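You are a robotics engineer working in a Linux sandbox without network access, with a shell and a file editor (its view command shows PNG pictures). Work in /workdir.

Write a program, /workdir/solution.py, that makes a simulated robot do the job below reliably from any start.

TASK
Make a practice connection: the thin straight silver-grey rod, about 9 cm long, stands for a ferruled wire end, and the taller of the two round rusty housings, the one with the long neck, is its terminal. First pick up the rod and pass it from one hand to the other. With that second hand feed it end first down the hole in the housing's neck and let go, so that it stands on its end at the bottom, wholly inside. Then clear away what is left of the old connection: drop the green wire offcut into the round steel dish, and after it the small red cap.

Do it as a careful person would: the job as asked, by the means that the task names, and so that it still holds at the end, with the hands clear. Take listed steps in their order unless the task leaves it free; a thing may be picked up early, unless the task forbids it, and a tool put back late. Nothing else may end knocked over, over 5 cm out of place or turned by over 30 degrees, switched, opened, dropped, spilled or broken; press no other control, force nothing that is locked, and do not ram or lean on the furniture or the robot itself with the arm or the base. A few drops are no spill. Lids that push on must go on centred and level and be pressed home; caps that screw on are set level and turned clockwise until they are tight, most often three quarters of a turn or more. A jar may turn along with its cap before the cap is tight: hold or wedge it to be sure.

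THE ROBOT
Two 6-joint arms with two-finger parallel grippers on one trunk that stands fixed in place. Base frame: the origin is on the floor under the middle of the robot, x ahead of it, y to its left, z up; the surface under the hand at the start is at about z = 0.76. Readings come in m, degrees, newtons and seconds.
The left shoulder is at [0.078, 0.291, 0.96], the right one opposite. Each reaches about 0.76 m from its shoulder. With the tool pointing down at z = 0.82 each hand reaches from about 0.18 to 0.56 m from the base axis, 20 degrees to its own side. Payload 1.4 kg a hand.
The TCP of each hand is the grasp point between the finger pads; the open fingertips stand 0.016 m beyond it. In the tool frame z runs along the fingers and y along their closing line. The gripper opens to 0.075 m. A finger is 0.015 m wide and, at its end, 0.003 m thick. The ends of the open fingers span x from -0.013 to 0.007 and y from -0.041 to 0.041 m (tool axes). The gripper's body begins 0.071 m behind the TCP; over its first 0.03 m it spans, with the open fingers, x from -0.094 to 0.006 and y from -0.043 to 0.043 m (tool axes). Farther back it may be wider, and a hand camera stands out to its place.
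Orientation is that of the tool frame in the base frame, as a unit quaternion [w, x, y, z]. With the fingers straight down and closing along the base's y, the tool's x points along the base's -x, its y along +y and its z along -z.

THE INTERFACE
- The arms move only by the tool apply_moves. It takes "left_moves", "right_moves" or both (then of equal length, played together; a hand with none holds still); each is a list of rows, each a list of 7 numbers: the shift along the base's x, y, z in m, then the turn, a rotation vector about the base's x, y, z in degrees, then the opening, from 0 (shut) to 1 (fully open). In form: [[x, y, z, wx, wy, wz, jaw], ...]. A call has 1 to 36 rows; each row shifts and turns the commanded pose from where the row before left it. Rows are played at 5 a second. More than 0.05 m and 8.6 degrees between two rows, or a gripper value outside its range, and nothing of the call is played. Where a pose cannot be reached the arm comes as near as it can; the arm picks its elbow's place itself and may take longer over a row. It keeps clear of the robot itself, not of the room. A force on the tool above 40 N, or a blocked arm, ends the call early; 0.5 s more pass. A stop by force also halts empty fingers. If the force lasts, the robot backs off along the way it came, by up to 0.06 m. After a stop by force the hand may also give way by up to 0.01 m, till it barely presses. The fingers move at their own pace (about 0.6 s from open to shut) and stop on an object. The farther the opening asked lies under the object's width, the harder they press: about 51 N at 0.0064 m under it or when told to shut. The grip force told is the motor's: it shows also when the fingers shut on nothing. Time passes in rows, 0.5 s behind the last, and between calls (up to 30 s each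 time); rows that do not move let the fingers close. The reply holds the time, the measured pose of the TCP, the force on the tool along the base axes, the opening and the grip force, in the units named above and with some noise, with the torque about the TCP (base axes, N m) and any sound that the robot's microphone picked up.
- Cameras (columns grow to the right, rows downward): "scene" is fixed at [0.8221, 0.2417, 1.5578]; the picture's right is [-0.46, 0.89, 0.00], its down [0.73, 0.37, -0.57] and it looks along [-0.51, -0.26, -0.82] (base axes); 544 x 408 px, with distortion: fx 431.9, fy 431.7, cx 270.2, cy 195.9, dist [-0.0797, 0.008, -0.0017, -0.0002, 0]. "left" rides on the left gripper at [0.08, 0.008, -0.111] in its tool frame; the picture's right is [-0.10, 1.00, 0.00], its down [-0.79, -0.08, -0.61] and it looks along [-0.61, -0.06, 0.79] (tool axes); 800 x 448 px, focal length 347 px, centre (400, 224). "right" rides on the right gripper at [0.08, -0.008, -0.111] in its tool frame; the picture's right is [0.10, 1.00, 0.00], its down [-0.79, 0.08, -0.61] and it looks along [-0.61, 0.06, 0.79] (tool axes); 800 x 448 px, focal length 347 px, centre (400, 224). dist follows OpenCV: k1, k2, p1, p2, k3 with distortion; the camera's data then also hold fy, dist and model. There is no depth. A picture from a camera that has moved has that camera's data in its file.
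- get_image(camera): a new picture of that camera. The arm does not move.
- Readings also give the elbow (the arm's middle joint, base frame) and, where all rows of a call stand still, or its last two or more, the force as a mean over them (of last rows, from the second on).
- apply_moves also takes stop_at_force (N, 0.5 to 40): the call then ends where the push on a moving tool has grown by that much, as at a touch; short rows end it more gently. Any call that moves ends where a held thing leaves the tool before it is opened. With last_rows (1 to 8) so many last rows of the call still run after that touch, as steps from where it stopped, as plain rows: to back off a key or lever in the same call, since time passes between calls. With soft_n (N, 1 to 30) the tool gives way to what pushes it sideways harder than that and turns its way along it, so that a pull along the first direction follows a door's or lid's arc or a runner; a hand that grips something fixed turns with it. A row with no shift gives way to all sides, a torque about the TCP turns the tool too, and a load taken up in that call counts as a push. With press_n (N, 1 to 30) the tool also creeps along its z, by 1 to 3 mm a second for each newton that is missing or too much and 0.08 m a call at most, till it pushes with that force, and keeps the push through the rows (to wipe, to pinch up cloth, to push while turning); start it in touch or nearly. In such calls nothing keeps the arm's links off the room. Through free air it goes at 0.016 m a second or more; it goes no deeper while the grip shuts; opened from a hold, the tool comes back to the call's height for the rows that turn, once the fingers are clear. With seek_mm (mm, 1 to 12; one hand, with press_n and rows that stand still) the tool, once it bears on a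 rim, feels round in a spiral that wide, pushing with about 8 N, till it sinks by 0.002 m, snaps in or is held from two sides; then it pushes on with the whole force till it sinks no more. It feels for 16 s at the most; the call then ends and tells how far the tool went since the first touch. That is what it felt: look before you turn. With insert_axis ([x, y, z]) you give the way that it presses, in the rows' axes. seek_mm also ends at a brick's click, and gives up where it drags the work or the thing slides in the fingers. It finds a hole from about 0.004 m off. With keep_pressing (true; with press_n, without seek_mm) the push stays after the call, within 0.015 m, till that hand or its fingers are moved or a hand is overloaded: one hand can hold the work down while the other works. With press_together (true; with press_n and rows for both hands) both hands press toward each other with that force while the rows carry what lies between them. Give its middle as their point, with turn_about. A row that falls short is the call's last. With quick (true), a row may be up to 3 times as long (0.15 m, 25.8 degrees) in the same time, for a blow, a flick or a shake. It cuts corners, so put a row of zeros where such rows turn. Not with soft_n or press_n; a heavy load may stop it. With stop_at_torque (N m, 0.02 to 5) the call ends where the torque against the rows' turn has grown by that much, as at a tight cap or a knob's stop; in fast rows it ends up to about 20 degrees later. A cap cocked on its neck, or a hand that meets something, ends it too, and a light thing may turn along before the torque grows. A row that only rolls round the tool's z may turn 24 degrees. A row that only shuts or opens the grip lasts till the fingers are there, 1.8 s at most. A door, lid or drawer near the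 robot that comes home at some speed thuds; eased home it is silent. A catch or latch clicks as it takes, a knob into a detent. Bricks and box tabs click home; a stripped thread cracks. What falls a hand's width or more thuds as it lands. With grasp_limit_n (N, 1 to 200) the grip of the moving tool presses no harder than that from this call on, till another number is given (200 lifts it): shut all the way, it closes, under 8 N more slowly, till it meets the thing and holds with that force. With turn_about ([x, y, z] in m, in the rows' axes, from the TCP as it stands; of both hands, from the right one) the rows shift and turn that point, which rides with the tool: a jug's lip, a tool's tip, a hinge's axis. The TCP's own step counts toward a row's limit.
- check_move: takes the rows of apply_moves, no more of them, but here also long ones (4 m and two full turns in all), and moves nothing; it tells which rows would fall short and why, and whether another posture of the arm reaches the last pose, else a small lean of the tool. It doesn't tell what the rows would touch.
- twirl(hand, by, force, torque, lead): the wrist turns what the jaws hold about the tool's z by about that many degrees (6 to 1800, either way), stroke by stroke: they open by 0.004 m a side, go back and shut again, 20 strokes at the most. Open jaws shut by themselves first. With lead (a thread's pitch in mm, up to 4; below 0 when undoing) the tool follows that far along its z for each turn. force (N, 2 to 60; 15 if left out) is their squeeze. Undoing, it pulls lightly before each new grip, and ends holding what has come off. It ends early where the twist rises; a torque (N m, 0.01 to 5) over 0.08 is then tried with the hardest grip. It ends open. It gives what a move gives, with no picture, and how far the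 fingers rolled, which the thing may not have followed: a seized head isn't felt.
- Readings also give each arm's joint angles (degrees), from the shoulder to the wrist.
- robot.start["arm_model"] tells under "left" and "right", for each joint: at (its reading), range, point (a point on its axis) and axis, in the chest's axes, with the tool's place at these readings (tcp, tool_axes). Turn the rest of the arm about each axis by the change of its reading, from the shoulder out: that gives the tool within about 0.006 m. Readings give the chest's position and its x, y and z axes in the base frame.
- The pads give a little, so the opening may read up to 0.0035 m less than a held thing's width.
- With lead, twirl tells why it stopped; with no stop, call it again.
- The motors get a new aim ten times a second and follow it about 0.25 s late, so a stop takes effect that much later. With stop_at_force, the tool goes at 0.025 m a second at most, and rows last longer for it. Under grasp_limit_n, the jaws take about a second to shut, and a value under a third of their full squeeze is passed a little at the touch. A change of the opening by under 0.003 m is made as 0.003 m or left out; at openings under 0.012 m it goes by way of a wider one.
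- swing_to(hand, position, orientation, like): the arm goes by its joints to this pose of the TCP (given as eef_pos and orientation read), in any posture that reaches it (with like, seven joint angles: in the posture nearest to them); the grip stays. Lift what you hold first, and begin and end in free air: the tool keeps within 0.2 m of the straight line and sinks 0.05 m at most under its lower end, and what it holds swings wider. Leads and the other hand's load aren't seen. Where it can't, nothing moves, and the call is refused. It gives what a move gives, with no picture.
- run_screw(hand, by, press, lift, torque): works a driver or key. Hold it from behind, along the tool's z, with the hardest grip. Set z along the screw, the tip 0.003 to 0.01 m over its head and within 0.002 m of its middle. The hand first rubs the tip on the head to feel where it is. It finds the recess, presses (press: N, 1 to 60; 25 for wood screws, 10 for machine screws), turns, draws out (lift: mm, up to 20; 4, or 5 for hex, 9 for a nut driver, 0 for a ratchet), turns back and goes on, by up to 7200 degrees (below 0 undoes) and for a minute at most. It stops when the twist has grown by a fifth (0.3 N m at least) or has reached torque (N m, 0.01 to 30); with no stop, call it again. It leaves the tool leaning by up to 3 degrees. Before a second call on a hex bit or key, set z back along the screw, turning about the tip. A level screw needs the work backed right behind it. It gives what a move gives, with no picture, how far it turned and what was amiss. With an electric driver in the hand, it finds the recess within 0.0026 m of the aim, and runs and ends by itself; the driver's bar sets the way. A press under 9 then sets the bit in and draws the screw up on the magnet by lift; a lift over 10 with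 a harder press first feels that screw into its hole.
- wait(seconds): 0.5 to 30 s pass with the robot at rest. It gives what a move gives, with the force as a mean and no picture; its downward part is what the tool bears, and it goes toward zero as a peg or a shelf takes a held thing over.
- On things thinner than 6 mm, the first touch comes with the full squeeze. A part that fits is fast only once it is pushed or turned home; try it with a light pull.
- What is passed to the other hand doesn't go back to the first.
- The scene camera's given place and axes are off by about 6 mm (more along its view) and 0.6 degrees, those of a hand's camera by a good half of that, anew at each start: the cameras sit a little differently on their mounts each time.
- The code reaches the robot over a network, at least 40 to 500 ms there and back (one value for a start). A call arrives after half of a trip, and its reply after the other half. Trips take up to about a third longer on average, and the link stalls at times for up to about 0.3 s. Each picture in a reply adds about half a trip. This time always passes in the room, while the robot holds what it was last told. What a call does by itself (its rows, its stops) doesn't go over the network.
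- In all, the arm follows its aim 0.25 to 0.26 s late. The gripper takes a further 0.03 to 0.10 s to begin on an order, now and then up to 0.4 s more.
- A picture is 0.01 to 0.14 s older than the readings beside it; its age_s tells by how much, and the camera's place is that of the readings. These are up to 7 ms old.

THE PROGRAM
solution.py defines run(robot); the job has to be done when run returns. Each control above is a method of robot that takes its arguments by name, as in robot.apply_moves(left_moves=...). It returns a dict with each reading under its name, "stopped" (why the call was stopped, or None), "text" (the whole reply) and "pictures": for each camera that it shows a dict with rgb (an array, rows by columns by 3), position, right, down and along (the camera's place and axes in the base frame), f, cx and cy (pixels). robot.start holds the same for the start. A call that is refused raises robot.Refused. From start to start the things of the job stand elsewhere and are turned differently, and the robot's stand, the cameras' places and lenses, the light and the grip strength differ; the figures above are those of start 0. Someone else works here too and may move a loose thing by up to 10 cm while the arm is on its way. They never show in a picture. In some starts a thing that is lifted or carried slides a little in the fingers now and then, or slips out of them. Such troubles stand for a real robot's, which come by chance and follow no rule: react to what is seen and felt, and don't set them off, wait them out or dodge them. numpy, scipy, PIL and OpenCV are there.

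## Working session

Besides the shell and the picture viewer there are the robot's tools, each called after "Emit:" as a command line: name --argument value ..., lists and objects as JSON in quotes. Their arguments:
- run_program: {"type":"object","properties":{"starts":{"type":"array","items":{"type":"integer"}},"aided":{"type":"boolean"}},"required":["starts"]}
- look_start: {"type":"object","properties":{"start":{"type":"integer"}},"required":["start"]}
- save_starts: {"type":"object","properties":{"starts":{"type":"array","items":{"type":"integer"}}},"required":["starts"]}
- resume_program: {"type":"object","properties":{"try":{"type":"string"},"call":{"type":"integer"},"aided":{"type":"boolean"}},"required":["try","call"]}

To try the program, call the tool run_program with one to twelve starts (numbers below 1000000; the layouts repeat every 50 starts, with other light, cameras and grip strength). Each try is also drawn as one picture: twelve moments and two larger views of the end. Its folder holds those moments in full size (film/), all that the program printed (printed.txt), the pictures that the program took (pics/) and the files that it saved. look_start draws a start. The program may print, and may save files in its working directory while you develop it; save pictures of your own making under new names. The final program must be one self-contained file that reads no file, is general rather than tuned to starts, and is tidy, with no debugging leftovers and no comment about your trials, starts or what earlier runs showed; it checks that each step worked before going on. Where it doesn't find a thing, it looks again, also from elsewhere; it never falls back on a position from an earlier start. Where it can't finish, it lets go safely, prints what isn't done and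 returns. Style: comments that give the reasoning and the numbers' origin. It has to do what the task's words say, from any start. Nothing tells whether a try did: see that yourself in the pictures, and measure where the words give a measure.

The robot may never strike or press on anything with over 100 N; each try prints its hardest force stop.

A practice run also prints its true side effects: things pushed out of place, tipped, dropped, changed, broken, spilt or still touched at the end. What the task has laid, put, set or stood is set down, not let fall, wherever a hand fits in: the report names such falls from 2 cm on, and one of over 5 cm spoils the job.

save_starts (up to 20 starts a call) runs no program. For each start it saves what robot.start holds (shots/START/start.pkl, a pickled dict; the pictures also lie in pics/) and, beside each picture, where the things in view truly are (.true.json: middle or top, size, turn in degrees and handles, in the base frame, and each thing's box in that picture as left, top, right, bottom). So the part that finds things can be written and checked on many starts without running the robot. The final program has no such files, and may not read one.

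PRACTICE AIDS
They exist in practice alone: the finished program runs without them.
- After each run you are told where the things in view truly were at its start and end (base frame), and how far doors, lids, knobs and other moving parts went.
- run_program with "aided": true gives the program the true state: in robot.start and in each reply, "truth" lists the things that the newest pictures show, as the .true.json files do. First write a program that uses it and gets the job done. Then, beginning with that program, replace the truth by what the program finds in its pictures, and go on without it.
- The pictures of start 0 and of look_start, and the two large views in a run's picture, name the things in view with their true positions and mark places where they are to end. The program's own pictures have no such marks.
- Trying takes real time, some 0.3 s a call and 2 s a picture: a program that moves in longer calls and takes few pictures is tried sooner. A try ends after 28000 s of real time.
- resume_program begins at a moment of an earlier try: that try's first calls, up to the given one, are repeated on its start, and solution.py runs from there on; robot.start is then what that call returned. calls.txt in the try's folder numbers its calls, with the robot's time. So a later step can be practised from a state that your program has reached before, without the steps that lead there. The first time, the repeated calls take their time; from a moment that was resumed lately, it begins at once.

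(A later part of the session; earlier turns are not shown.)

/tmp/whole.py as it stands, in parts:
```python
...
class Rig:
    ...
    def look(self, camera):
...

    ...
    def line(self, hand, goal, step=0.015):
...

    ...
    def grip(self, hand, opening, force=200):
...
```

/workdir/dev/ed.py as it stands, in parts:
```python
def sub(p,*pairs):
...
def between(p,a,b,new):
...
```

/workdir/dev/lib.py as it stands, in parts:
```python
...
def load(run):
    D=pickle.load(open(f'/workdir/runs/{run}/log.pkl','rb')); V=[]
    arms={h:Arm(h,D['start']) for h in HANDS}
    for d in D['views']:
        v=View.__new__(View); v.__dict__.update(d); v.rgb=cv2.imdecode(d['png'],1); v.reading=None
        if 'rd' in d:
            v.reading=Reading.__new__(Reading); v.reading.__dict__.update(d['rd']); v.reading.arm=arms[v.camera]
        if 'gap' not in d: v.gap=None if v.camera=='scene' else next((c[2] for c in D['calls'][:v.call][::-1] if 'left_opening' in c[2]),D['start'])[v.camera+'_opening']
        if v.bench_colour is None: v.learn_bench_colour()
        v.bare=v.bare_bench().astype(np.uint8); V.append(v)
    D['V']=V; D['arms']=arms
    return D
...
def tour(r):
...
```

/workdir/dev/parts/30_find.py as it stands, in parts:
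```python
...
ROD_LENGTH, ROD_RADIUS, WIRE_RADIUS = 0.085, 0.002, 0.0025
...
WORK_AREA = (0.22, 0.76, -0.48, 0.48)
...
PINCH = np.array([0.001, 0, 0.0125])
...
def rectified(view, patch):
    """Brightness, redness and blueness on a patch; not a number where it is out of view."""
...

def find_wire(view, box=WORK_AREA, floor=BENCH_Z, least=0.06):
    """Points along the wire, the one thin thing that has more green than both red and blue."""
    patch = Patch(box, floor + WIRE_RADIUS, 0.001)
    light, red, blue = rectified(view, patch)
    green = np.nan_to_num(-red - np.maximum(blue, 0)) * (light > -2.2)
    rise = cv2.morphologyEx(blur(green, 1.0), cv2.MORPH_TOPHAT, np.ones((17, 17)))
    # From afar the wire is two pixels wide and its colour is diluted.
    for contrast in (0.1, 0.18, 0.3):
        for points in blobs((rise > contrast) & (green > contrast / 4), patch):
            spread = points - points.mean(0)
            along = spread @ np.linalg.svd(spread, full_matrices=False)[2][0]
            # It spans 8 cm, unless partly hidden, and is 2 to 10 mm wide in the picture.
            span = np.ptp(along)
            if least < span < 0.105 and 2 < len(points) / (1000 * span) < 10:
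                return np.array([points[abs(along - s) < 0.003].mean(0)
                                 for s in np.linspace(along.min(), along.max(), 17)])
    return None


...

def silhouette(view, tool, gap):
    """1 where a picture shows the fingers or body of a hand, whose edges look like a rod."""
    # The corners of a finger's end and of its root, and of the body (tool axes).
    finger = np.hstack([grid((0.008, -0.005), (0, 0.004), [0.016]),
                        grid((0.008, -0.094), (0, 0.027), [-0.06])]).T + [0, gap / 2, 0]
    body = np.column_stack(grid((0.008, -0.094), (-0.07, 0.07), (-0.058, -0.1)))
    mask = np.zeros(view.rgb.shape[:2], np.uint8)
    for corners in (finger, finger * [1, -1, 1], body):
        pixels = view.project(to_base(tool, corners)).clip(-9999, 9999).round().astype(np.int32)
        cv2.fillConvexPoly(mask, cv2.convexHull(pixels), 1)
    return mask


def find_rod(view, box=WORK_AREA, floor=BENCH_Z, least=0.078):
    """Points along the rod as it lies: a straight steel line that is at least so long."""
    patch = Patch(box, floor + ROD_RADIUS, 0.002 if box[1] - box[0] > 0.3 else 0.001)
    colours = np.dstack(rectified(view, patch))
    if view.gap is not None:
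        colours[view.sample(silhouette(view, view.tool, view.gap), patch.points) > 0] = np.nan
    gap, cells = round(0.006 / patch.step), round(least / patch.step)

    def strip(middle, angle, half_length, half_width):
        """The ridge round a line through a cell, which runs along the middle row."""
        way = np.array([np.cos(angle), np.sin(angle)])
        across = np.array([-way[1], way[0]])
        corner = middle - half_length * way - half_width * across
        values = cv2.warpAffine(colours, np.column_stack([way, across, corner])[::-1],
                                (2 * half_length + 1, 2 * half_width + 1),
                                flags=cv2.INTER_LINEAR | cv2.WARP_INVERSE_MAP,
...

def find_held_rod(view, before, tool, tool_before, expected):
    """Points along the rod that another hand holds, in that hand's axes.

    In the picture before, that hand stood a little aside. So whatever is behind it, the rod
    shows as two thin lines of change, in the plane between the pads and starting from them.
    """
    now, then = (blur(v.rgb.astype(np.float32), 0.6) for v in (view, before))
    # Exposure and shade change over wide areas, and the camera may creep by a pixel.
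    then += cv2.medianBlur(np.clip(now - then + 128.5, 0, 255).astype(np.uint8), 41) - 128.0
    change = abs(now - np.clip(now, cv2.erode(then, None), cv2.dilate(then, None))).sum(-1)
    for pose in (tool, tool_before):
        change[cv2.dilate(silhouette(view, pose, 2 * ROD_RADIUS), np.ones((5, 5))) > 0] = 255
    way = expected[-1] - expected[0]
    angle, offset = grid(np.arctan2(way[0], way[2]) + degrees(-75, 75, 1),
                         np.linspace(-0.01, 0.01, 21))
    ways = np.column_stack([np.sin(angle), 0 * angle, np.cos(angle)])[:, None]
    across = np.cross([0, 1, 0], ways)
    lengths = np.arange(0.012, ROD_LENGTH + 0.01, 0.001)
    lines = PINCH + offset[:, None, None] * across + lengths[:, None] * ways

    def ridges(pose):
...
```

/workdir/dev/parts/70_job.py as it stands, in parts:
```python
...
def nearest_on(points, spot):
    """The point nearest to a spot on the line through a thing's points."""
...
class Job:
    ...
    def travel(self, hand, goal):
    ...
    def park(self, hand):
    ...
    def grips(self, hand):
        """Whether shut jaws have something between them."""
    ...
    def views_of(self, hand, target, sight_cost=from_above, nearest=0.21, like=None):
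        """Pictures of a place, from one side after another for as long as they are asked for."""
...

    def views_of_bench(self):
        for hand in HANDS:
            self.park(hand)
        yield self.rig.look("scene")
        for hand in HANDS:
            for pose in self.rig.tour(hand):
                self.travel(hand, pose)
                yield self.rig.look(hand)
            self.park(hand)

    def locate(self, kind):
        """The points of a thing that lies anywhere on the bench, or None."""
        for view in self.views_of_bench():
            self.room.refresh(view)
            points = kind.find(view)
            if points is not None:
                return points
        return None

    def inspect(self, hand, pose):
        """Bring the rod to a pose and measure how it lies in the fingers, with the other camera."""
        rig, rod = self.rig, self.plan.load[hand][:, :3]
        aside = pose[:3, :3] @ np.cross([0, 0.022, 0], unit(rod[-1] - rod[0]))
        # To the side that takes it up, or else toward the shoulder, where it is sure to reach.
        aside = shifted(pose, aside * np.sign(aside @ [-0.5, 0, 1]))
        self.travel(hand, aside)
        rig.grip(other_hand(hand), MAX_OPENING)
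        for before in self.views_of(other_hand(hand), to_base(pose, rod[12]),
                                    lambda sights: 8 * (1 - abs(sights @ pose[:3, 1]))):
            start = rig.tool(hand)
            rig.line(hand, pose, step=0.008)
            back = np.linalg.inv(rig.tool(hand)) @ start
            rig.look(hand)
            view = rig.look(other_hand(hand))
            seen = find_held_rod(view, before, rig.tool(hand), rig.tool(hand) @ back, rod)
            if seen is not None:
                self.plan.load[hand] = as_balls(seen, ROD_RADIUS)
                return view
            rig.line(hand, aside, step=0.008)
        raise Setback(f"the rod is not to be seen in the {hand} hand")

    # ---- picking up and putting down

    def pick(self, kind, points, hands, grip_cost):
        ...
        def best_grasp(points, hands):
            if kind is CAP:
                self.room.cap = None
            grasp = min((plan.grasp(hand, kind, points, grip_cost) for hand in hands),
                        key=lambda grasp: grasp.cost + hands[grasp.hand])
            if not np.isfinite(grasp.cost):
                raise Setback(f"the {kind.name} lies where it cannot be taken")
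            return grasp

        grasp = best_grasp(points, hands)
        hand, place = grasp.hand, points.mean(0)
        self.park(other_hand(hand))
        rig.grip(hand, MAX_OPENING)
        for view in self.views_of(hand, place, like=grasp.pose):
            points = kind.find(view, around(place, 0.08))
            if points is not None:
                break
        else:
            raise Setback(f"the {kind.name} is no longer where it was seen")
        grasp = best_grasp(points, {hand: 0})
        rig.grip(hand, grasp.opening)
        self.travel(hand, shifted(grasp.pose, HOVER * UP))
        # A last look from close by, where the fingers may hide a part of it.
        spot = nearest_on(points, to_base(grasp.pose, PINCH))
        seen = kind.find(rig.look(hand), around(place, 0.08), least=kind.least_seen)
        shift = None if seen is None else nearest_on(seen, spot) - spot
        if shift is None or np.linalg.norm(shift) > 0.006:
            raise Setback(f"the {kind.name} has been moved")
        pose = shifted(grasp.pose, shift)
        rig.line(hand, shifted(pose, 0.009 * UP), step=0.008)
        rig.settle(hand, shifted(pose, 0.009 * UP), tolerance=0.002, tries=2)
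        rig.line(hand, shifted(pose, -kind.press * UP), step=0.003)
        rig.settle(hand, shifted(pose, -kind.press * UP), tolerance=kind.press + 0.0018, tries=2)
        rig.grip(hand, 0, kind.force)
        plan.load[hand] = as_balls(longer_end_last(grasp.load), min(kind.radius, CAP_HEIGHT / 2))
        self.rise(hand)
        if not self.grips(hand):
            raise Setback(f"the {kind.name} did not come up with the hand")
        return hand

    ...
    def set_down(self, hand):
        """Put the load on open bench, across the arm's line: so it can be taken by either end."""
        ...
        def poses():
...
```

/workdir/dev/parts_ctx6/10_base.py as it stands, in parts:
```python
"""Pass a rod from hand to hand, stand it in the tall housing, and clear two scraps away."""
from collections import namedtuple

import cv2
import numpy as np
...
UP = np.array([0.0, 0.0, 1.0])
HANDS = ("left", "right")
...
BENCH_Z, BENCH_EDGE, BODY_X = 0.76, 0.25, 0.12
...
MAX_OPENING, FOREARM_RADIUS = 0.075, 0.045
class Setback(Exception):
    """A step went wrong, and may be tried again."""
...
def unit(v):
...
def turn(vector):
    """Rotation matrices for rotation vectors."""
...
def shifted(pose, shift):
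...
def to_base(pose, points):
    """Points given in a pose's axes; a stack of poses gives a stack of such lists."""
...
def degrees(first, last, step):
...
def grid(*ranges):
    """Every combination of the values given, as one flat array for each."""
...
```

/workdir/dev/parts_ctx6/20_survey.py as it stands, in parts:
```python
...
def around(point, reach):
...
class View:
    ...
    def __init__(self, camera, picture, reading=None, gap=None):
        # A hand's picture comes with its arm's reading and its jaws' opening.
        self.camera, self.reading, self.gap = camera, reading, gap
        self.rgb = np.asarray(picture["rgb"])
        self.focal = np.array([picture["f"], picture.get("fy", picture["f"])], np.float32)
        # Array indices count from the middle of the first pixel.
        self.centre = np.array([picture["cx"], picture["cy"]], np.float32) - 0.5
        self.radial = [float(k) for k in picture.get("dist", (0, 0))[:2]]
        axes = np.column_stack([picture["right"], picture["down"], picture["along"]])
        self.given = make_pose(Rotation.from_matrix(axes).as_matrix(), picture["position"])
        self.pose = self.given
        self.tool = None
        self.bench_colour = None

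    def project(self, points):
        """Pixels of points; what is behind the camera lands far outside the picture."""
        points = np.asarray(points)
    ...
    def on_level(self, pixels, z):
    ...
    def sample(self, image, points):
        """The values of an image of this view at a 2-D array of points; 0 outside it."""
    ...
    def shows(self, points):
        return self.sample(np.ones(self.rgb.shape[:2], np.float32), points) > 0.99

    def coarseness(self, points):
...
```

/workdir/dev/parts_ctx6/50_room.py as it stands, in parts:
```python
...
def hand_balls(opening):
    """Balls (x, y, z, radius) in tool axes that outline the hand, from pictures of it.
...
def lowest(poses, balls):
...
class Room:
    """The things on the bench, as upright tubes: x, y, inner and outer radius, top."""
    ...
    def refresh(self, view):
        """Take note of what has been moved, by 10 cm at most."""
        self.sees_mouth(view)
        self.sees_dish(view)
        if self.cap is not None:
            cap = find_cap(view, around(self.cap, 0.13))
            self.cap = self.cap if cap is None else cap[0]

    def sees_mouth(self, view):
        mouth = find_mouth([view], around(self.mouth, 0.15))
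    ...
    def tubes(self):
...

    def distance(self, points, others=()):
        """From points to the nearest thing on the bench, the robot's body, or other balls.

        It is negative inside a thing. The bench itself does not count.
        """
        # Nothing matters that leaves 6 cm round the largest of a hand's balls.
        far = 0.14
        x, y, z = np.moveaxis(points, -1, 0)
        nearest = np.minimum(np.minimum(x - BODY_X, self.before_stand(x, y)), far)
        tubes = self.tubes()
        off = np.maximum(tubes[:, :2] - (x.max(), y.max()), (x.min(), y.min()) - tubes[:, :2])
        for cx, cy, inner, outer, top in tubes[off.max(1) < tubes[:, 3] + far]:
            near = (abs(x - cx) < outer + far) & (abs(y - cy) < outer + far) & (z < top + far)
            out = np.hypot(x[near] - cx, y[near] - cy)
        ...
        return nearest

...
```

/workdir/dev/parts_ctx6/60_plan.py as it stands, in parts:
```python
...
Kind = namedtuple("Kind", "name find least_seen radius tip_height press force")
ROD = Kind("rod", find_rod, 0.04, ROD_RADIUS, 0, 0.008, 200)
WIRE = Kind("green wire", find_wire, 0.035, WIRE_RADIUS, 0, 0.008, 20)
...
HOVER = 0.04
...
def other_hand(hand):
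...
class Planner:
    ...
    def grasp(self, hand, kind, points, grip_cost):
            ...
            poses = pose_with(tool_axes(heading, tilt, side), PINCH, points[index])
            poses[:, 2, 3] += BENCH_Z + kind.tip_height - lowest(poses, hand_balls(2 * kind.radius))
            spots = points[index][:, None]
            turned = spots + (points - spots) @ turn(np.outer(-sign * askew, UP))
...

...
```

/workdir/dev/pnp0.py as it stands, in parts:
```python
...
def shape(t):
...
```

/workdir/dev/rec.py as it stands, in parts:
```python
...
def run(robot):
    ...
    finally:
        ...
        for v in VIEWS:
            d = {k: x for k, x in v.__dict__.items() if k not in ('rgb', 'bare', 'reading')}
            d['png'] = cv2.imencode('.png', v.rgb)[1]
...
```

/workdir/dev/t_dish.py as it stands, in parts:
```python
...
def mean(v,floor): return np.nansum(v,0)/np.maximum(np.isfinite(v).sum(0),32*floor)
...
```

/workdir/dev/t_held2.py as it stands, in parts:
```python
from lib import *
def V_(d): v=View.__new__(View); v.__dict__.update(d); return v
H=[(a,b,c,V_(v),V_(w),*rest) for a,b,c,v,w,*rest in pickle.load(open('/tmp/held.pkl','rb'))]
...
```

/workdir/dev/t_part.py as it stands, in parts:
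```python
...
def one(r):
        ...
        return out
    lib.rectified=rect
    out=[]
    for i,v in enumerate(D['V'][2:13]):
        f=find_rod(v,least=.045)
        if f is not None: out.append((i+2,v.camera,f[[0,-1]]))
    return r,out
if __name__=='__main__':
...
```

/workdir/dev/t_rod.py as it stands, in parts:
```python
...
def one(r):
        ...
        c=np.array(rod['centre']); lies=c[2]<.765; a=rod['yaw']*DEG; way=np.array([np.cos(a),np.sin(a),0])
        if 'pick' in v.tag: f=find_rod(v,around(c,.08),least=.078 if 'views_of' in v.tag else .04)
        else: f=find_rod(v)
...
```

```bash
cd /workdir/dev; python3 - <<'EOF'
from ed import sub, between
sub('10_base.py','from collections import namedtuple\n','from collections import namedtuple\nfrom copy import copy\n')
sub('20_survey.py','''        self.bench_colour = None

    def project''','''        self.bench_colour = None
        self.visible = np.ones(self.rgb.shape[:2], np.uint8)

    def project''','''        return self.sample(np.ones(self.rgb.shape[:2], np.float32), points) > 0.99
''','''        return self.sample(self.visible.astype(np.float32), points) > 0.99

    def without(self, bodies):
        """This picture, with what some convex bodies cover counted as out of view."""
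        view = copy(self)
        view.visible = self.visible.copy()
        for corners in bodies:
            pixels = self.project(corners).clip(-9999, 9999).round().astype(np.int32)
            cv2.fillConvexPoly(view.visible, cv2.convexHull(pixels), 0)
        return view
''')
between('30_find.py','def silhouette(','def find_rod(','''def hand_bodies(tool, gap):
    """The corners of a hand's fingers and body, whose edges look much like the rod."""
    # A finger tapers from its root to its end (tool axes).
    finger = np.hstack([grid((0.008, -0.005), (0, 0.004), [0.016]),
                        grid((0.008, -0.094), (0, 0.027), [-0.06])]).T + [0, gap / 2, 0]
    body = np.column_stack(grid((0.008, -0.094), (-0.07, 0.07), (-0.058, -0.1)))
    return [to_base(tool, corners) for corners in (finger, finger * [1, -1, 1], body)]


''')
sub('30_find.py','''    colours = np.dstack(rectified(view, patch))
    if view.gap is not None:
        colours[view.sample(silhouette(view, view.tool, view.gap), patch.points) > 0] = np.nan
''','''    if view.gap is not None:
        view = view.without(hand_bodies(view.tool, view.gap))
    colours = np.dstack(rectified(view, patch))
''','''    for pose in (tool, tool_before):
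        change[cv2.dilate(silhouette(view, pose, 2 * ROD_RADIUS), np.ones((5, 5))) > 0] = 255
''','''    hands = hand_bodies(tool, 2 * ROD_RADIUS) + hand_bodies(tool_before, 2 * ROD_RADIUS)
    change[cv2.erode(view.without(hands).visible, np.ones((5, 5))) == 0] = 255
''','''def find_held_rod(''','''def propped_up(view, points, other_view, other_points):
    """The points of a rod that leans on something, from two sightings of it as if it lay flat.

    None where the two do not meet in a rod that has one end on the bench.
    """
    eye, other_eye = view.pose[:3, 3], other_view.pose[:3, 3]
    normal, rays = np.cross(*(other_points[[0, -1]] - other_eye)), points - eye
    points = eye + rays * ((other_eye - eye) @ normal / (rays @ normal))[:, None]
    on_bench = abs(points[:, 2].min() - BENCH_Z - ROD_RADIUS) < 0.006
    return points if on_bench and span_of(points) < ROD_LENGTH + 0.01 else None


def find_held_rod(''','''def find_wire(''','''def span_of(points):
    return np.linalg.norm(points[-1] - points[0])


def find_wire(''')
sub('50_room.py','''    def distance(self, points, others=()):''','''    def bodies(self):
        """The corners of a prism round each of the tubes."""
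        circle = turn(np.outer(degrees(0, 345, 15), UP))[:, :, 0]
        return [np.vstack([[x, y, z] + (outer + 0.002) * circle for z in (BENCH_Z, top)])
                for x, y, _, outer, top in self.tubes()]

    def whole_rod(self, points):
        """The rod's points, of which some may be hidden: at the end that is nearer to a thing."""
        if span_of(points) > 0.9 * ROD_LENGTH:
            return points
        free, hidden = points[[0, -1]][np.argsort(-self.distance(points[[0, -1]]))]
        return np.linspace(free, free + ROD_LENGTH * unit(hidden - free), len(points))

    def distance(self, points, others=()):''')
sub('60_plan.py','''            poses[:, 2, 3] += BENCH_Z + kind.tip_height - lowest(poses, hand_balls(2 * kind.radius))
''','''            under = np.maximum(points[index, 2] - kind.radius, BENCH_Z + kind.tip_height)
            poses[:, 2, 3] += under - lowest(poses, hand_balls(2 * kind.radius))
''')
between('70_job.py','    def views_of_bench(self):','    def inspect(','''    def views_of_bench(self):
        for hand in HANDS:
            self.park(hand)
        yield self.room.refresh(self.rig.look("scene"))
        for hand in HANDS:
            for pose in self.rig.tour(hand):
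                self.travel(hand, pose)
                yield self.room.refresh(self.rig.look(hand))
            self.park(hand)

    def search(self, kind, views, box=WORK_AREA):
        """The first of the pictures that shows a thing, and its points there; or None twice."""
        looked = []
        for view in views:
            points = kind.find(view, box)
            if points is not None:
                return view, points
            looked.append(view)
        # An end may be hidden by the dish or a housing. Their edges look like a short rod.
        parts = [(view, kind.find(view.without(self.room.bodies()), box, least=kind.least_seen))
                 for view in looked]
        return max((part for part in parts if part[1] is not None),
                   key=lambda part: span_of(part[1]), default=(None, None))

    def locate(self, kind):
        """The points of a thing that lies anywhere on the bench, or None."""
        return self.search(kind, self.views_of_bench())[1]

''')
sub('50_room.py','''        """Take note of what has been moved, by 10 cm at most."""''','''        """Take note of what has been moved, by 10 cm at most, and pass the picture on."""''','''            self.cap = self.cap if cap is None else cap[0]
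''','''            self.cap = self.cap if cap is None else cap[0]
        return view
''')
between('70_job.py','        grasp = best_grasp(points, hands)\n','        pose = shifted(grasp.pose, shift)','''        grasp = best_grasp(points, hands)
        hand, place = grasp.hand, points.mean(0)
        self.park(other_hand(hand))
        rig.grip(hand, MAX_OPENING)
        box = around(place, 0.08)
        view, points = self.search(kind, self.views_of(hand, place, like=grasp.pose), box)
        for _ in range(2):
            if points is None:
                raise Setback(f"the {kind.name} is no longer where it was seen")
            grasp = best_grasp(points, {hand: 0})
            rig.grip(hand, grasp.opening)
            self.travel(hand, shifted(grasp.pose, HOVER * UP))
            # A last look from close by, where the fingers may hide a part of it.
            close = rig.look(hand)
            seen = kind.find(close, box, least=kind.least_seen)
            if seen is None:
                raise Setback(f"the {kind.name} is not to be seen from close by")
            spot = nearest_on(points, to_base(grasp.pose, PINCH))
            spot = close.on_level(close.project(spot), seen[0, 2])
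            shift = nearest_on(seen, spot) - spot
            if np.linalg.norm(shift) < 0.006:
                break
            points = propped_up(view, points, close, seen) if kind is ROD else None
        else:
            raise Setback(f"the {kind.name} has been moved")
''')
sub('70_job.py','''                self.room.cap = None
''','''                self.room.cap = None
            if kind is ROD:
                points = self.room.whole_rod(points)
''','''            rig.line(hand, aside, step=0.008)
        raise Setback(f"the rod is not to be seen in the {hand} hand")''','''            rig.line(hand, aside, step=0.008)
        if self.grips(hand):
            self.set_down(hand)
        raise Setback(f"the rod is not to be seen in the {hand} hand")''')
sub('/workdir/dev/rec.py',"('rgb', 'bare', 'reading')","('rgb', 'bare', 'reading', 'visible')")
sub('/workdir/dev/lib.py',"v.reading=None\n","v.reading=None; v.visible=np.ones(v.rgb.shape[:2],np.uint8)\n")
sub('/workdir/dev/t_held2.py',"v.__dict__.update(d); return v","v.__dict__.update(d); v.visible=np.ones(v.rgb.shape[:2],np.uint8); return v")
sub('/workdir/dev/t_part.py',"    lib.rectified=rect\n","    room=Room(D['V'][2:13]); B=room.bodies(); lib.rectified=rect\n","f=find_rod(v,least=.045)","f=find_rod(v.without(B),least=.04)","    return r,out","    lib.rectified=rect0\n    return r,out")
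EOF
time python3 t_part.py ../runs/012_* ../runs/015_* ../runs/011_*
```

```text
012_start117 
012_start1421 
012_start219 9r [ 0.68 -0.1 ] 42
012_start2522 
012_start320 
012_start3623 7l [0.25 0.22] 40
012_start47724 
012_start58825 
012_start69926 
012_start701027 
012_start811128 11r [0.26 0.14] 64
012_start921229 
015_start1039 
015_start105 
015_start1129 
015_start1228 
015_start218 
015_start311 9r [ 0.68 -0.1 ] 42
015_start419 
015_start534 
015_start606 10r [ 0.68 -0.16] 40
015_start724 
015_start801 
015_start937 
011_start10 
011_start11 
011_start12 
011_start14 
011_start15 
011_start16 
011_start18 
011_start4 
011_start5 8r [ 0.7  -0.47] 40
011_start6 
011_start7 
011_start8 
real	4m27.609s
user	8m41.898s
sys	0m6.066s
```

```bash
cd /workdir/dev; python3 - <<'EOF'
from ed import sub
sub('60_plan.py','find_rod, 0.04,','find_rod, 0.045,')
EOF
sed -i 's/else .04)/else .045)/' t_rod.py; python3 t_held2.py | cut -c1-200 & 
cd /workdir; dev/build.sh dev/inject.py; wait
```

```text
2004 solution.py
0 122 [1.943 1.37 ] ['s/014_start21:21p [8. 1.]', 's/014_start31:33p [7. 1.]']
-60 122 [1.943 1.37 ] ['s/014_start21:21p [8. 1.]', 's/014_start31:33p [7. 1.]']
60 122 [1.943 1.37 ] ['s/014_start21:21p [8. 1.]', 's/014_start31:33p [7. 1.]']
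```

Emit:
run_program --starts '[31,3,12,2,8,14,16,19]' --aided true

```text
start 31: the program ran to its end; ended at 740 s after 320 calls; force stops 0; side effects: none; picture: runs/017_start31/film.png
truly, at the start (base frame, m): welding rod stub middle [0.426, -0.188, 0.762], turned -86.0 degrees; green wire offcut middle [0.531, 0.204, 0.762], turned 127.0 degrees; steel parts dish middle [0.373, 0.152, 0.781], turned -91.0 degrees; red thread cap middle [0.443, -0.035, 0.768], turned -15.0 degrees; nut middle [0.353, 0.192, 0.778], turned -91.0 degrees; nut middle [0.373, 0.132, 0.778], turned -91.0 degrees; tall bearing housing middle [0.56, 0.05, 0.819], turned -90.0 degrees; yellow cold chisel middle [0.621, -0.135, 0.771], turned 62.0 degrees
truly, at the end (base frame, m): welding rod stub middle [0.56, 0.047, 0.8], turned -135.0 degrees; tall housing bush top [0.56, 0.05, 0.76], turned -115.0 degrees; green wire offcut middle [0.357, 0.184, 0.776], turned -66.0 degrees; steel parts dish middle [0.374, 0.152, 0.781], turned -89.0 degrees; red thread cap middle [0.412, 0.158, 0.782], turned 24.0 degrees; nut middle [0.354, 0.192, 0.778], turned -89.0 degrees; nut middle [0.375, 0.133, 0.778], turned -89.0 degrees; slatted gate leaf middle [0.364, -0.641, 1.186], turned to 0.0 degrees (shut 0.0, open 170.0); lattice gate middle [0.476, -0.586, 1.183], turned to 0.0 degrees (shut 32.0, open -35.0); short bearing housing middle [0.605, 0.461, 0.794], turned -43.0 degrees; swarf crumb middle [0.615, -0.459, 0.762], turned 10.0 degrees; rusty wire offcut middle [0.611, -0.485, 0.761], turned -112.0 degrees
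truly, parts that move: slatted gate leaf turns from 0 (shut) to 170 (open) degrees: 0 at the start, 0 to 0 on the way, 0 at the end; lattice gate turns from 32 (shut) to -35 (open) degrees: 0 at the start, 0 to 0 on the way, 0 at the end
Setback: INJECTED slip of giver at [ 0.378 -0.045  0.857].
Setback: the right arm stopped: a pose was out of its reach.
Setback: INJECTED slip of second at [0.508 0.008 0.924].
Setback: the right arm stopped: stopped in row 3 (right hand): the held thing left the tool; the commanded pose is now the measured one.
Setback: INJECTED slip of wire at [0.497 0.188 0.835].
Setback: INJECTED slip of cap at [0.436 0.013 0.84 ].
Done.
[real s 687 pictures 69 ]

start 3: the program ran to its end; ended at 640 s after 268 calls; force stops 0; side effects: none; picture: runs/017_start3/film.png
truly, at the start (base frame, m): welding rod stub middle [0.499, -0.244, 0.762], turned -137.0 degrees; tall housing bush top [0.56, -0.05, 0.76], turned -115.0 degrees; green wire offcut middle [0.565, 0.166, 0.762], turned 109.0 degrees; steel parts dish middle [0.337, 0.08, 0.781], turned 28.0 degrees; red thread cap middle [0.432, -0.116, 0.768], turned -40.0 degrees; nut middle [0.311, 0.043, 0.778], turned 28.0 degrees; nut middle [0.355, 0.089, 0.778], turned 28.0 degrees; slatted gate leaf middle [0.364, -0.741, 1.186], turned to 0.0 degrees (shut 0.0, open 170.0); lattice gate middle [0.476, -0.686, 1.183], turned to 0.0 degrees (shut 32.0, open -35.0); tall bearing housing middle [0.56, -0.05, 0.819], turned -90.0 degrees; swarf crumb middle [0.615, -0.559, 0.762], turned 10.0 degrees; rusty wire offcut middle [0.611, -0.585, 0.761], turned -112.0 degrees
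truly, at the end (base frame, m): welding rod stub middle [0.564, -0.058, 0.801], turned -115.0 degrees; tall housing bush top [0.56, -0.05, 0.76], turned -115.0 degrees; green wire offcut middle [0.327, 0.107, 0.776], turned -91.0 degrees; steel parts dish middle [0.337, 0.08, 0.781], turned 28.0 degrees; red thread cap middle [0.359, 0.053, 0.782], turned 45.0 degrees; nut middle [0.354, 0.09, 0.778], turned 28.0 degrees; nut middle [0.31, 0.045, 0.778], turned 28.0 degrees; short bearing housing middle [0.605, 0.361, 0.794], turned -43.0 degrees; yellow cold chisel middle [0.621, -0.235, 0.771], turned 62.0 degrees; lattice gate middle [0.476, -0.686, 1.183], turned to 0.0 degrees (shut 32.0, open -35.0)
truly, parts that move: slatted gate leaf turns from 0 (shut) to 170 (open) degrees: 0 at the start, 0 to 0 on the way, 0 at the end; lattice gate turns from 32 (shut) to -35 (open) degrees: 0 at the start, 0 to 0 on the way, 0 at the end
Setback: INJECTED slip of giver at [ 0.38  -0.096  0.854].
Setback: INJECTED slip of second at [ 0.405 -0.01   0.871].
Setback: INJECTED slip of wire at [0.566 0.174 0.778].
Setback: INJECTED slip of cap at [ 0.43  -0.109  0.808].
Done.
[real s 554 pictures 58 ]

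start 12: the program ran to its end; ended at 478 s after 213 calls; force stops 0; side effects: none; picture: runs/017_start12/film.png
truly, at the start (base frame, m): welding rod stub middle [0.492, -0.216, 0.762], turned 84.0 degrees; green wire offcut middle [0.515, 0.171, 0.762], turned 142.0 degrees; steel parts dish middle [0.366, 0.124, 0.781], turned 79.0 degrees; red thread cap middle [0.399, -0.097, 0.768], turned 129.0 degrees; nut middle [0.37, 0.144, 0.778], turned 79.0 degrees; nut middle [0.378, 0.081, 0.778], turned 79.0 degrees; slatted gate leaf middle [0.364, -0.691, 1.186], turned to 0.0 degrees (shut 0.0, open 170.0); lattice gate middle [0.476, -0.636, 1.183], turned to 0.0 degrees (shut 32.0, open -35.0); tall bearing housing middle [0.56, 0.0, 0.819], turned -90.0 degrees; swarf crumb middle [0.615, -0.509, 0.762], turned 10.0 degrees; rusty wire offcut middle [0.611, -0.535, 0.761], turned -112.0 degrees; rusty wire offcut middle [0.628, -0.564, 0.761], turned -134.0 degrees; short bearing housing middle [0.605, 0.411, 0.794], turned -43.0 degrees; steel wire offcut middle [0.646, -0.523, 0.761], turned -167.0 degrees
truly, at the end (base frame, m): welding rod stub middle [0.559, 0.0, 0.8], turned 27.0 degrees; tall housing bush top [0.56, 0.0, 0.76], turned -115.0 degrees; green wire offcut middle [0.353, 0.116, 0.776], turned 157.0 degrees; steel parts dish middle [0.366, 0.124, 0.781], turned 79.0 degrees; red thread cap middle [0.355, 0.171, 0.789], turned -38.0 degrees; nut middle [0.369, 0.143, 0.778], turned 79.0 degrees; nut middle [0.378, 0.081, 0.778], turned 79.0 degrees; lattice gate middle [0.476, -0.636, 1.183], turned to 0.0 degrees (shut 32.0, open -35.0); short bearing housing middle [0.605, 0.411, 0.794], turned -43.0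 degrees; slatted gate leaf middle [0.364, -0.691, 1.186], turned to 0.0 degrees (shut 0.0, open 170.0); yellow cold chisel middle [0.621, -0.185, 0.771], turned 62.0 degrees
truly, parts that move: slatted gate leaf turns from 0 (shut) to 170 (open) degrees: 0 at the start, 0 to 0 on the way, 0 at the end; lattice gate turns from 32 (shut) to -35 (open) degrees: 0 at the start, 0 to 0 on the way, 0 at the end
Setback: INJECTED slip of giver at [ 0.38  -0.047  0.858].
Setback: the left arm stopped: a pose was out of its reach.
Setback: INJECTED slip of second at [0.442 0.022 0.893].
Setback: INJECTED slip of wire at [0.347 0.121 0.834].
Setback: INJECTED slip of cap at [0.355 0.092 0.907].
Done.
[real s 426 pictures 44 ]

start 2: the program ran to its end; ended at 503 s after 258 calls; force stops 0; side effects: none; picture: runs/017_start2/film.png
truly, at the start (base frame, m): welding rod stub middle [0.335, -0.134, 0.762], turned -104.0 degrees; green wire offcut middle [0.558, 0.104, 0.762], turned 27.0 degrees; steel parts dish middle [0.335, 0.053, 0.781], turned -63.0 degrees; red thread cap middle [0.456, -0.142, 0.768], turned -145.0 degrees; nut middle [0.299, 0.079, 0.778], turned -63.0 degrees; nut middle [0.344, 0.035, 0.778], turned -63.0 degrees; tall bearing housing middle [0.56, -0.05, 0.819], turned -90.0 degrees
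truly, at the end (base frame, m): tall housing bush top [0.56, -0.05, 0.76], turned -115.0 degrees; green wire offcut middle [0.335, 0.039, 0.776], turned 79.0 degrees; steel parts dish middle [0.335, 0.053, 0.781], turned -63.0 degrees; red thread cap middle [0.34, 0.085, 0.782], turned -131.0 degrees; nut middle [0.299, 0.079, 0.778], turned -63.0 degrees; nut middle [0.344, 0.035, 0.778], turned -63.0 degrees; short bearing housing middle [0.605, 0.361, 0.794], turned -43.0 degrees; yellow cold chisel middle [0.621, -0.235, 0.771], turned 62.0 degrees; lattice gate middle [0.476, -0.686, 1.183], turned to 0.0 degrees (shut 32.0, open -35.0); slatted gate leaf middle [0.364, -0.741, 1.186], turned to 0.0 degrees (shut 0.0, open 170.0)
truly, parts that move: lattice gate turns from 32 (shut) to -35 (open) degrees: 0 at the start, 0 to 0 on the way, 0 at the end; slatted gate leaf turns from 0 (shut) to 170 (open) degrees: 0 at the start, 0 to 0 on the way, 0 at the end
Setback: INJECTED slip of giver at [ 0.331 -0.134  0.801].
Setback: INJECTED slip of second at [0.46  0.066 0.861].
Setback: the rod sat badly for feeding.
Setback: INJECTED slip of wire at [0.525 0.07  0.839].
Setback: INJECTED slip of cap at [0.333 0.081 0.832].
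Done.
[real s 431 pictures 52 ]

start 8: the program ran to its end; ended at 367 s after 181 calls; force stops 0; side effects: none; picture: runs/017_start8/film.png
truly, at the start (base frame, m): welding rod stub middle [0.38, -0.127, 0.762], turned -43.0 degrees; tall housing bush top [0.56, 0.0, 0.76], turned -115.0 degrees; green wire offcut middle [0.591, 0.207, 0.762], turned 20.0 degrees; steel parts dish middle [0.394, 0.128, 0.781], turned 8.0 degrees; red thread cap middle [0.391, -0.012, 0.768], turned -100.0 degrees; nut middle [0.357, 0.102, 0.778], turned 8.0 degrees; nut middle [0.414, 0.131, 0.778], turned 8.0 degrees; tall bearing housing middle [0.56, 0.0, 0.819], turned -90.0 degrees; yellow cold chisel middle [0.621, -0.185, 0.771], turned 62.0 degrees
truly, at the end (base frame, m): tall housing bush top [0.56, 0.0, 0.76], turned -115.0 degrees; green wire offcut middle [0.376, 0.15, 0.776], turned -68.0 degrees; steel parts dish middle [0.394, 0.128, 0.781], turned 8.0 degrees; red thread cap middle [0.381, 0.09, 0.782], turned -98.0 degrees; nut middle [0.357, 0.102, 0.778], turned 8.0 degrees; nut middle [0.414, 0.131, 0.778], turned 8.0 degrees; lattice gate middle [0.476, -0.636, 1.183], turned to 0.0 degrees (shut 32.0, open -35.0); short bearing housing middle [0.605, 0.411, 0.794], turned -43.0 degrees; slatted gate leaf middle [0.364, -0.691, 1.186], turned to 0.0 degrees (shut 0.0, open 170.0); yellow cold chisel middle [0.621, -0.185, 0.771], turned 62.0 degrees
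truly, parts that move: lattice gate turns from 32 (shut) to -35 (open) degrees: 0 at the start, 0 to 0 on the way, 0 at the end; slatted gate leaf turns from 0 (shut) to 170 (open) degrees: 0 at the start, 0 to 0 on the way, 0 at the end
Setback: INJECTED slip of giver at [ 0.343 -0.097  0.85 ].
Setback: INJECTED slip of wire at [0.379 0.146 0.853].
Setback: INJECTED slip of cap at [0.394 0.102 0.836].
Done.
[real s 314 pictures 40 ]

start 14: the program ran to its end; ended at 378 s after 211 calls; force stops 0; side effects: none; picture: runs/017_start14/film.png
truly, at the start (base frame, m): welding rod stub middle [0.365, -0.155, 0.762], turned -77.0 degrees; green wire offcut middle [0.553, 0.137, 0.762], turned 50.0 degrees; steel parts dish middle [0.344, 0.105, 0.781], turned 39.0 degrees; red thread cap middle [0.292, -0.037, 0.768], turned -120.0 degrees; nut middle [0.359, 0.118, 0.778], turned 39.0 degrees; nut middle [0.326, 0.064, 0.778], turned 39.0 degrees; slatted gate leaf middle [0.364, -0.691, 1.186], turned to 0.0 degrees (shut 0.0, open 170.0); lattice gate middle [0.477, -0.636, 1.183], turned to 0.0 degrees (shut 32.0, open -35.0); tall bearing housing middle [0.56, 0.0, 0.819], turned -90.0 degrees; swarf crumb middle [0.615, -0.509, 0.762], turned 10.0 degrees; rusty wire offcut middle [0.611, -0.535, 0.761], turned -112.0 degrees; rusty wire offcut middle [0.628, -0.564, 0.761], turned -134.0 degrees
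truly, at the end (base frame, m): welding rod stub middle [0.558, 0.001, 0.8], turned 131.0 degrees; tall housing bush top [0.56, 0.0, 0.76], turned -115.0 degrees; green wire offcut middle [0.309, 0.12, 0.776], turned -24.0 degrees; steel parts dish middle [0.344, 0.105, 0.781], turned 39.0 degrees; red thread cap middle [0.33, 0.112, 0.784], turned -73.0 degrees; nut middle [0.36, 0.118, 0.778], turned 38.0 degrees; nut middle [0.326, 0.064, 0.778], turned 39.0 degrees; short bearing housing middle [0.605, 0.411, 0.794], turned -43.0 degrees; lattice gate middle [0.477, -0.636, 1.183], turned to 0.0 degrees (shut 32.0, open -35.0); slatted gate leaf middle [0.364, -0.691, 1.186], turned to 0.0 degrees (shut 0.0, open 170.0); yellow cold chisel middle [0.621, -0.185, 0.771], turned 62.0 degrees
truly, parts that move: slatted gate leaf turns from 0 (shut) to 170 (open) degrees: 0 at the start, 0 to 0 on the way, 0 at the end; lattice gate turns from 32 (shut) to -35 (open) degrees: 0 at the start, 0 to 0 on the way, 0 at the end
Setback: INJECTED slip of giver at [ 0.362 -0.156  0.786].
Setback: INJECTED slip of second at [0.536 0.013 0.936].
Setback: INJECTED slip of wire at [0.389 0.102 0.896].
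Setback: INJECTED slip of cap at [0.354 0.09  0.866].
Done.
[real s 303 pictures 44 ]

start 16: the program ran to its end; ended at 419 s after 216 calls; force stops 0; side effects: none; picture: runs/017_start16/film.png
truly, at the start (base frame, m): welding rod stub middle [0.459, -0.287, 0.762], turned -167.0 degrees; tall housing bush top [0.56, -0.05, 0.76], turned -115.0 degrees; green wire offcut middle [0.472, 0.093, 0.762], turned 134.0 degrees; steel parts dish middle [0.33, 0.078, 0.781], turned -82.0 degrees; red thread cap middle [0.365, -0.158, 0.768], turned -123.0 degrees; nut middle [0.305, 0.115, 0.778], turned -82.0 degrees; nut middle [0.333, 0.058, 0.778], turned -82.0 degrees; slatted gate leaf middle [0.364, -0.741, 1.186], turned to 0.0 degrees (shut 0.0, open 170.0); lattice gate middle [0.476, -0.686, 1.183], turned to 0.0 degrees (shut 32.0, open -35.0); tall bearing housing middle [0.56, -0.05, 0.819], turned -90.0 degrees
truly, at the end (base frame, m): tall housing bush top [0.56, -0.05, 0.76], turned -115.0 degrees; green wire offcut middle [0.337, 0.087, 0.776], turned -111.0 degrees; steel parts dish middle [0.33, 0.078, 0.781], turned -82.0 degrees; red thread cap middle [0.315, 0.036, 0.789], turned 140.0 degrees; nut middle [0.305, 0.115, 0.778], turned -82.0 degrees; nut middle [0.333, 0.058, 0.778], turned -82.0 degrees; short bearing housing middle [0.605, 0.361, 0.794], turned -43.0 degrees; yellow cold chisel middle [0.621, -0.235, 0.771], turned 62.0 degrees; lattice gate middle [0.476, -0.686, 1.183], turned to 0.0 degrees (shut 32.0, open -35.0)
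truly, parts that move: slatted gate leaf turns from 0 (shut) to 170 (open) degrees: 0 at the start, 0 to 0 on the way, 0 at the end; lattice gate turns from 32 (shut) to -35 (open) degrees: 0 at the start, 0 to 0 on the way, 0 at the end
Setback: INJECTED slip of giver at [ 0.393 -0.159  0.819].
Setback: INJECTED slip of second at [ 0.557 -0.049  0.888].
Setback: INJECTED slip of wire at [0.332 0.077 0.793].
Setback: INJECTED slip of cap at [0.33  0.028 0.889].
Done.
[real s 373 pictures 51 ]

start 19: the program ran to its end; ended at 604 s after 269 calls; force stops 0; side effects: none; picture: runs/017_start19/film.png
truly, at the start (base frame, m): welding rod stub middle [0.377, -0.111, 0.762], turned -154.0 degrees; tall housing bush top [0.56, 0.0, 0.76], turned -115.0 degrees; green wire offcut middle [0.63, 0.134, 0.762], turned 176.0 degrees; steel parts dish middle [0.371, 0.11, 0.781], turned 160.0 degrees; red thread cap middle [0.447, -0.068, 0.768], turned 10.0 degrees; nut middle [0.352, 0.117, 0.778], turned 160.0 degrees; nut middle [0.415, 0.115, 0.778], turned 160.0 degrees; tall bearing housing middle [0.56, 0.0, 0.819], turned -90.0 degrees; yellow cold chisel middle [0.621, -0.185, 0.771], turned 62.0 degrees
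truly, at the end (base frame, m): tall housing bush top [0.56, 0.0, 0.76], turned -115.0 degrees; green wire offcut middle [0.354, 0.112, 0.776], turned 4.0 degrees; steel parts dish middle [0.371, 0.11, 0.781], turned 160.0 degrees; red thread cap middle [0.361, 0.145, 0.784], turned 60.0 degrees; nut middle [0.352, 0.117, 0.778], turned 160.0 degrees; nut middle [0.415, 0.115, 0.778], turned 160.0 degrees; lattice gate middle [0.476, -0.636, 1.183], turned to 0.0 degrees (shut 32.0, open -35.0); short bearing housing middle [0.605, 0.411, 0.794], turned -43.0 degrees; slatted gate leaf middle [0.364, -0.691, 1.186], turned to 0.0 degrees (shut 0.0, open 170.0); yellow cold chisel middle [0.621, -0.185, 0.771], turned 62.0 degrees
truly, parts that move: lattice gate turns from 32 (shut) to -35 (open) degrees: 0 at the start, 0 to 0 on the way, 0 at the end; slatted gate leaf turns from 0 (shut) to 170 (open) degrees: 0 at the start, 0 to 0 on the way, 0 at the end
Setback: INJECTED slip of giver at [ 0.378 -0.103  0.8  ].
Setback: INJECTED slip of second at [ 0.486 -0.011  0.926].
Setback: INJECTED slip of wire at [0.402 0.156 0.909].
Setback: INJECTED slip of cap at [0.374 0.108 0.918].
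Done.
[real s 512 pictures 60 ]
```

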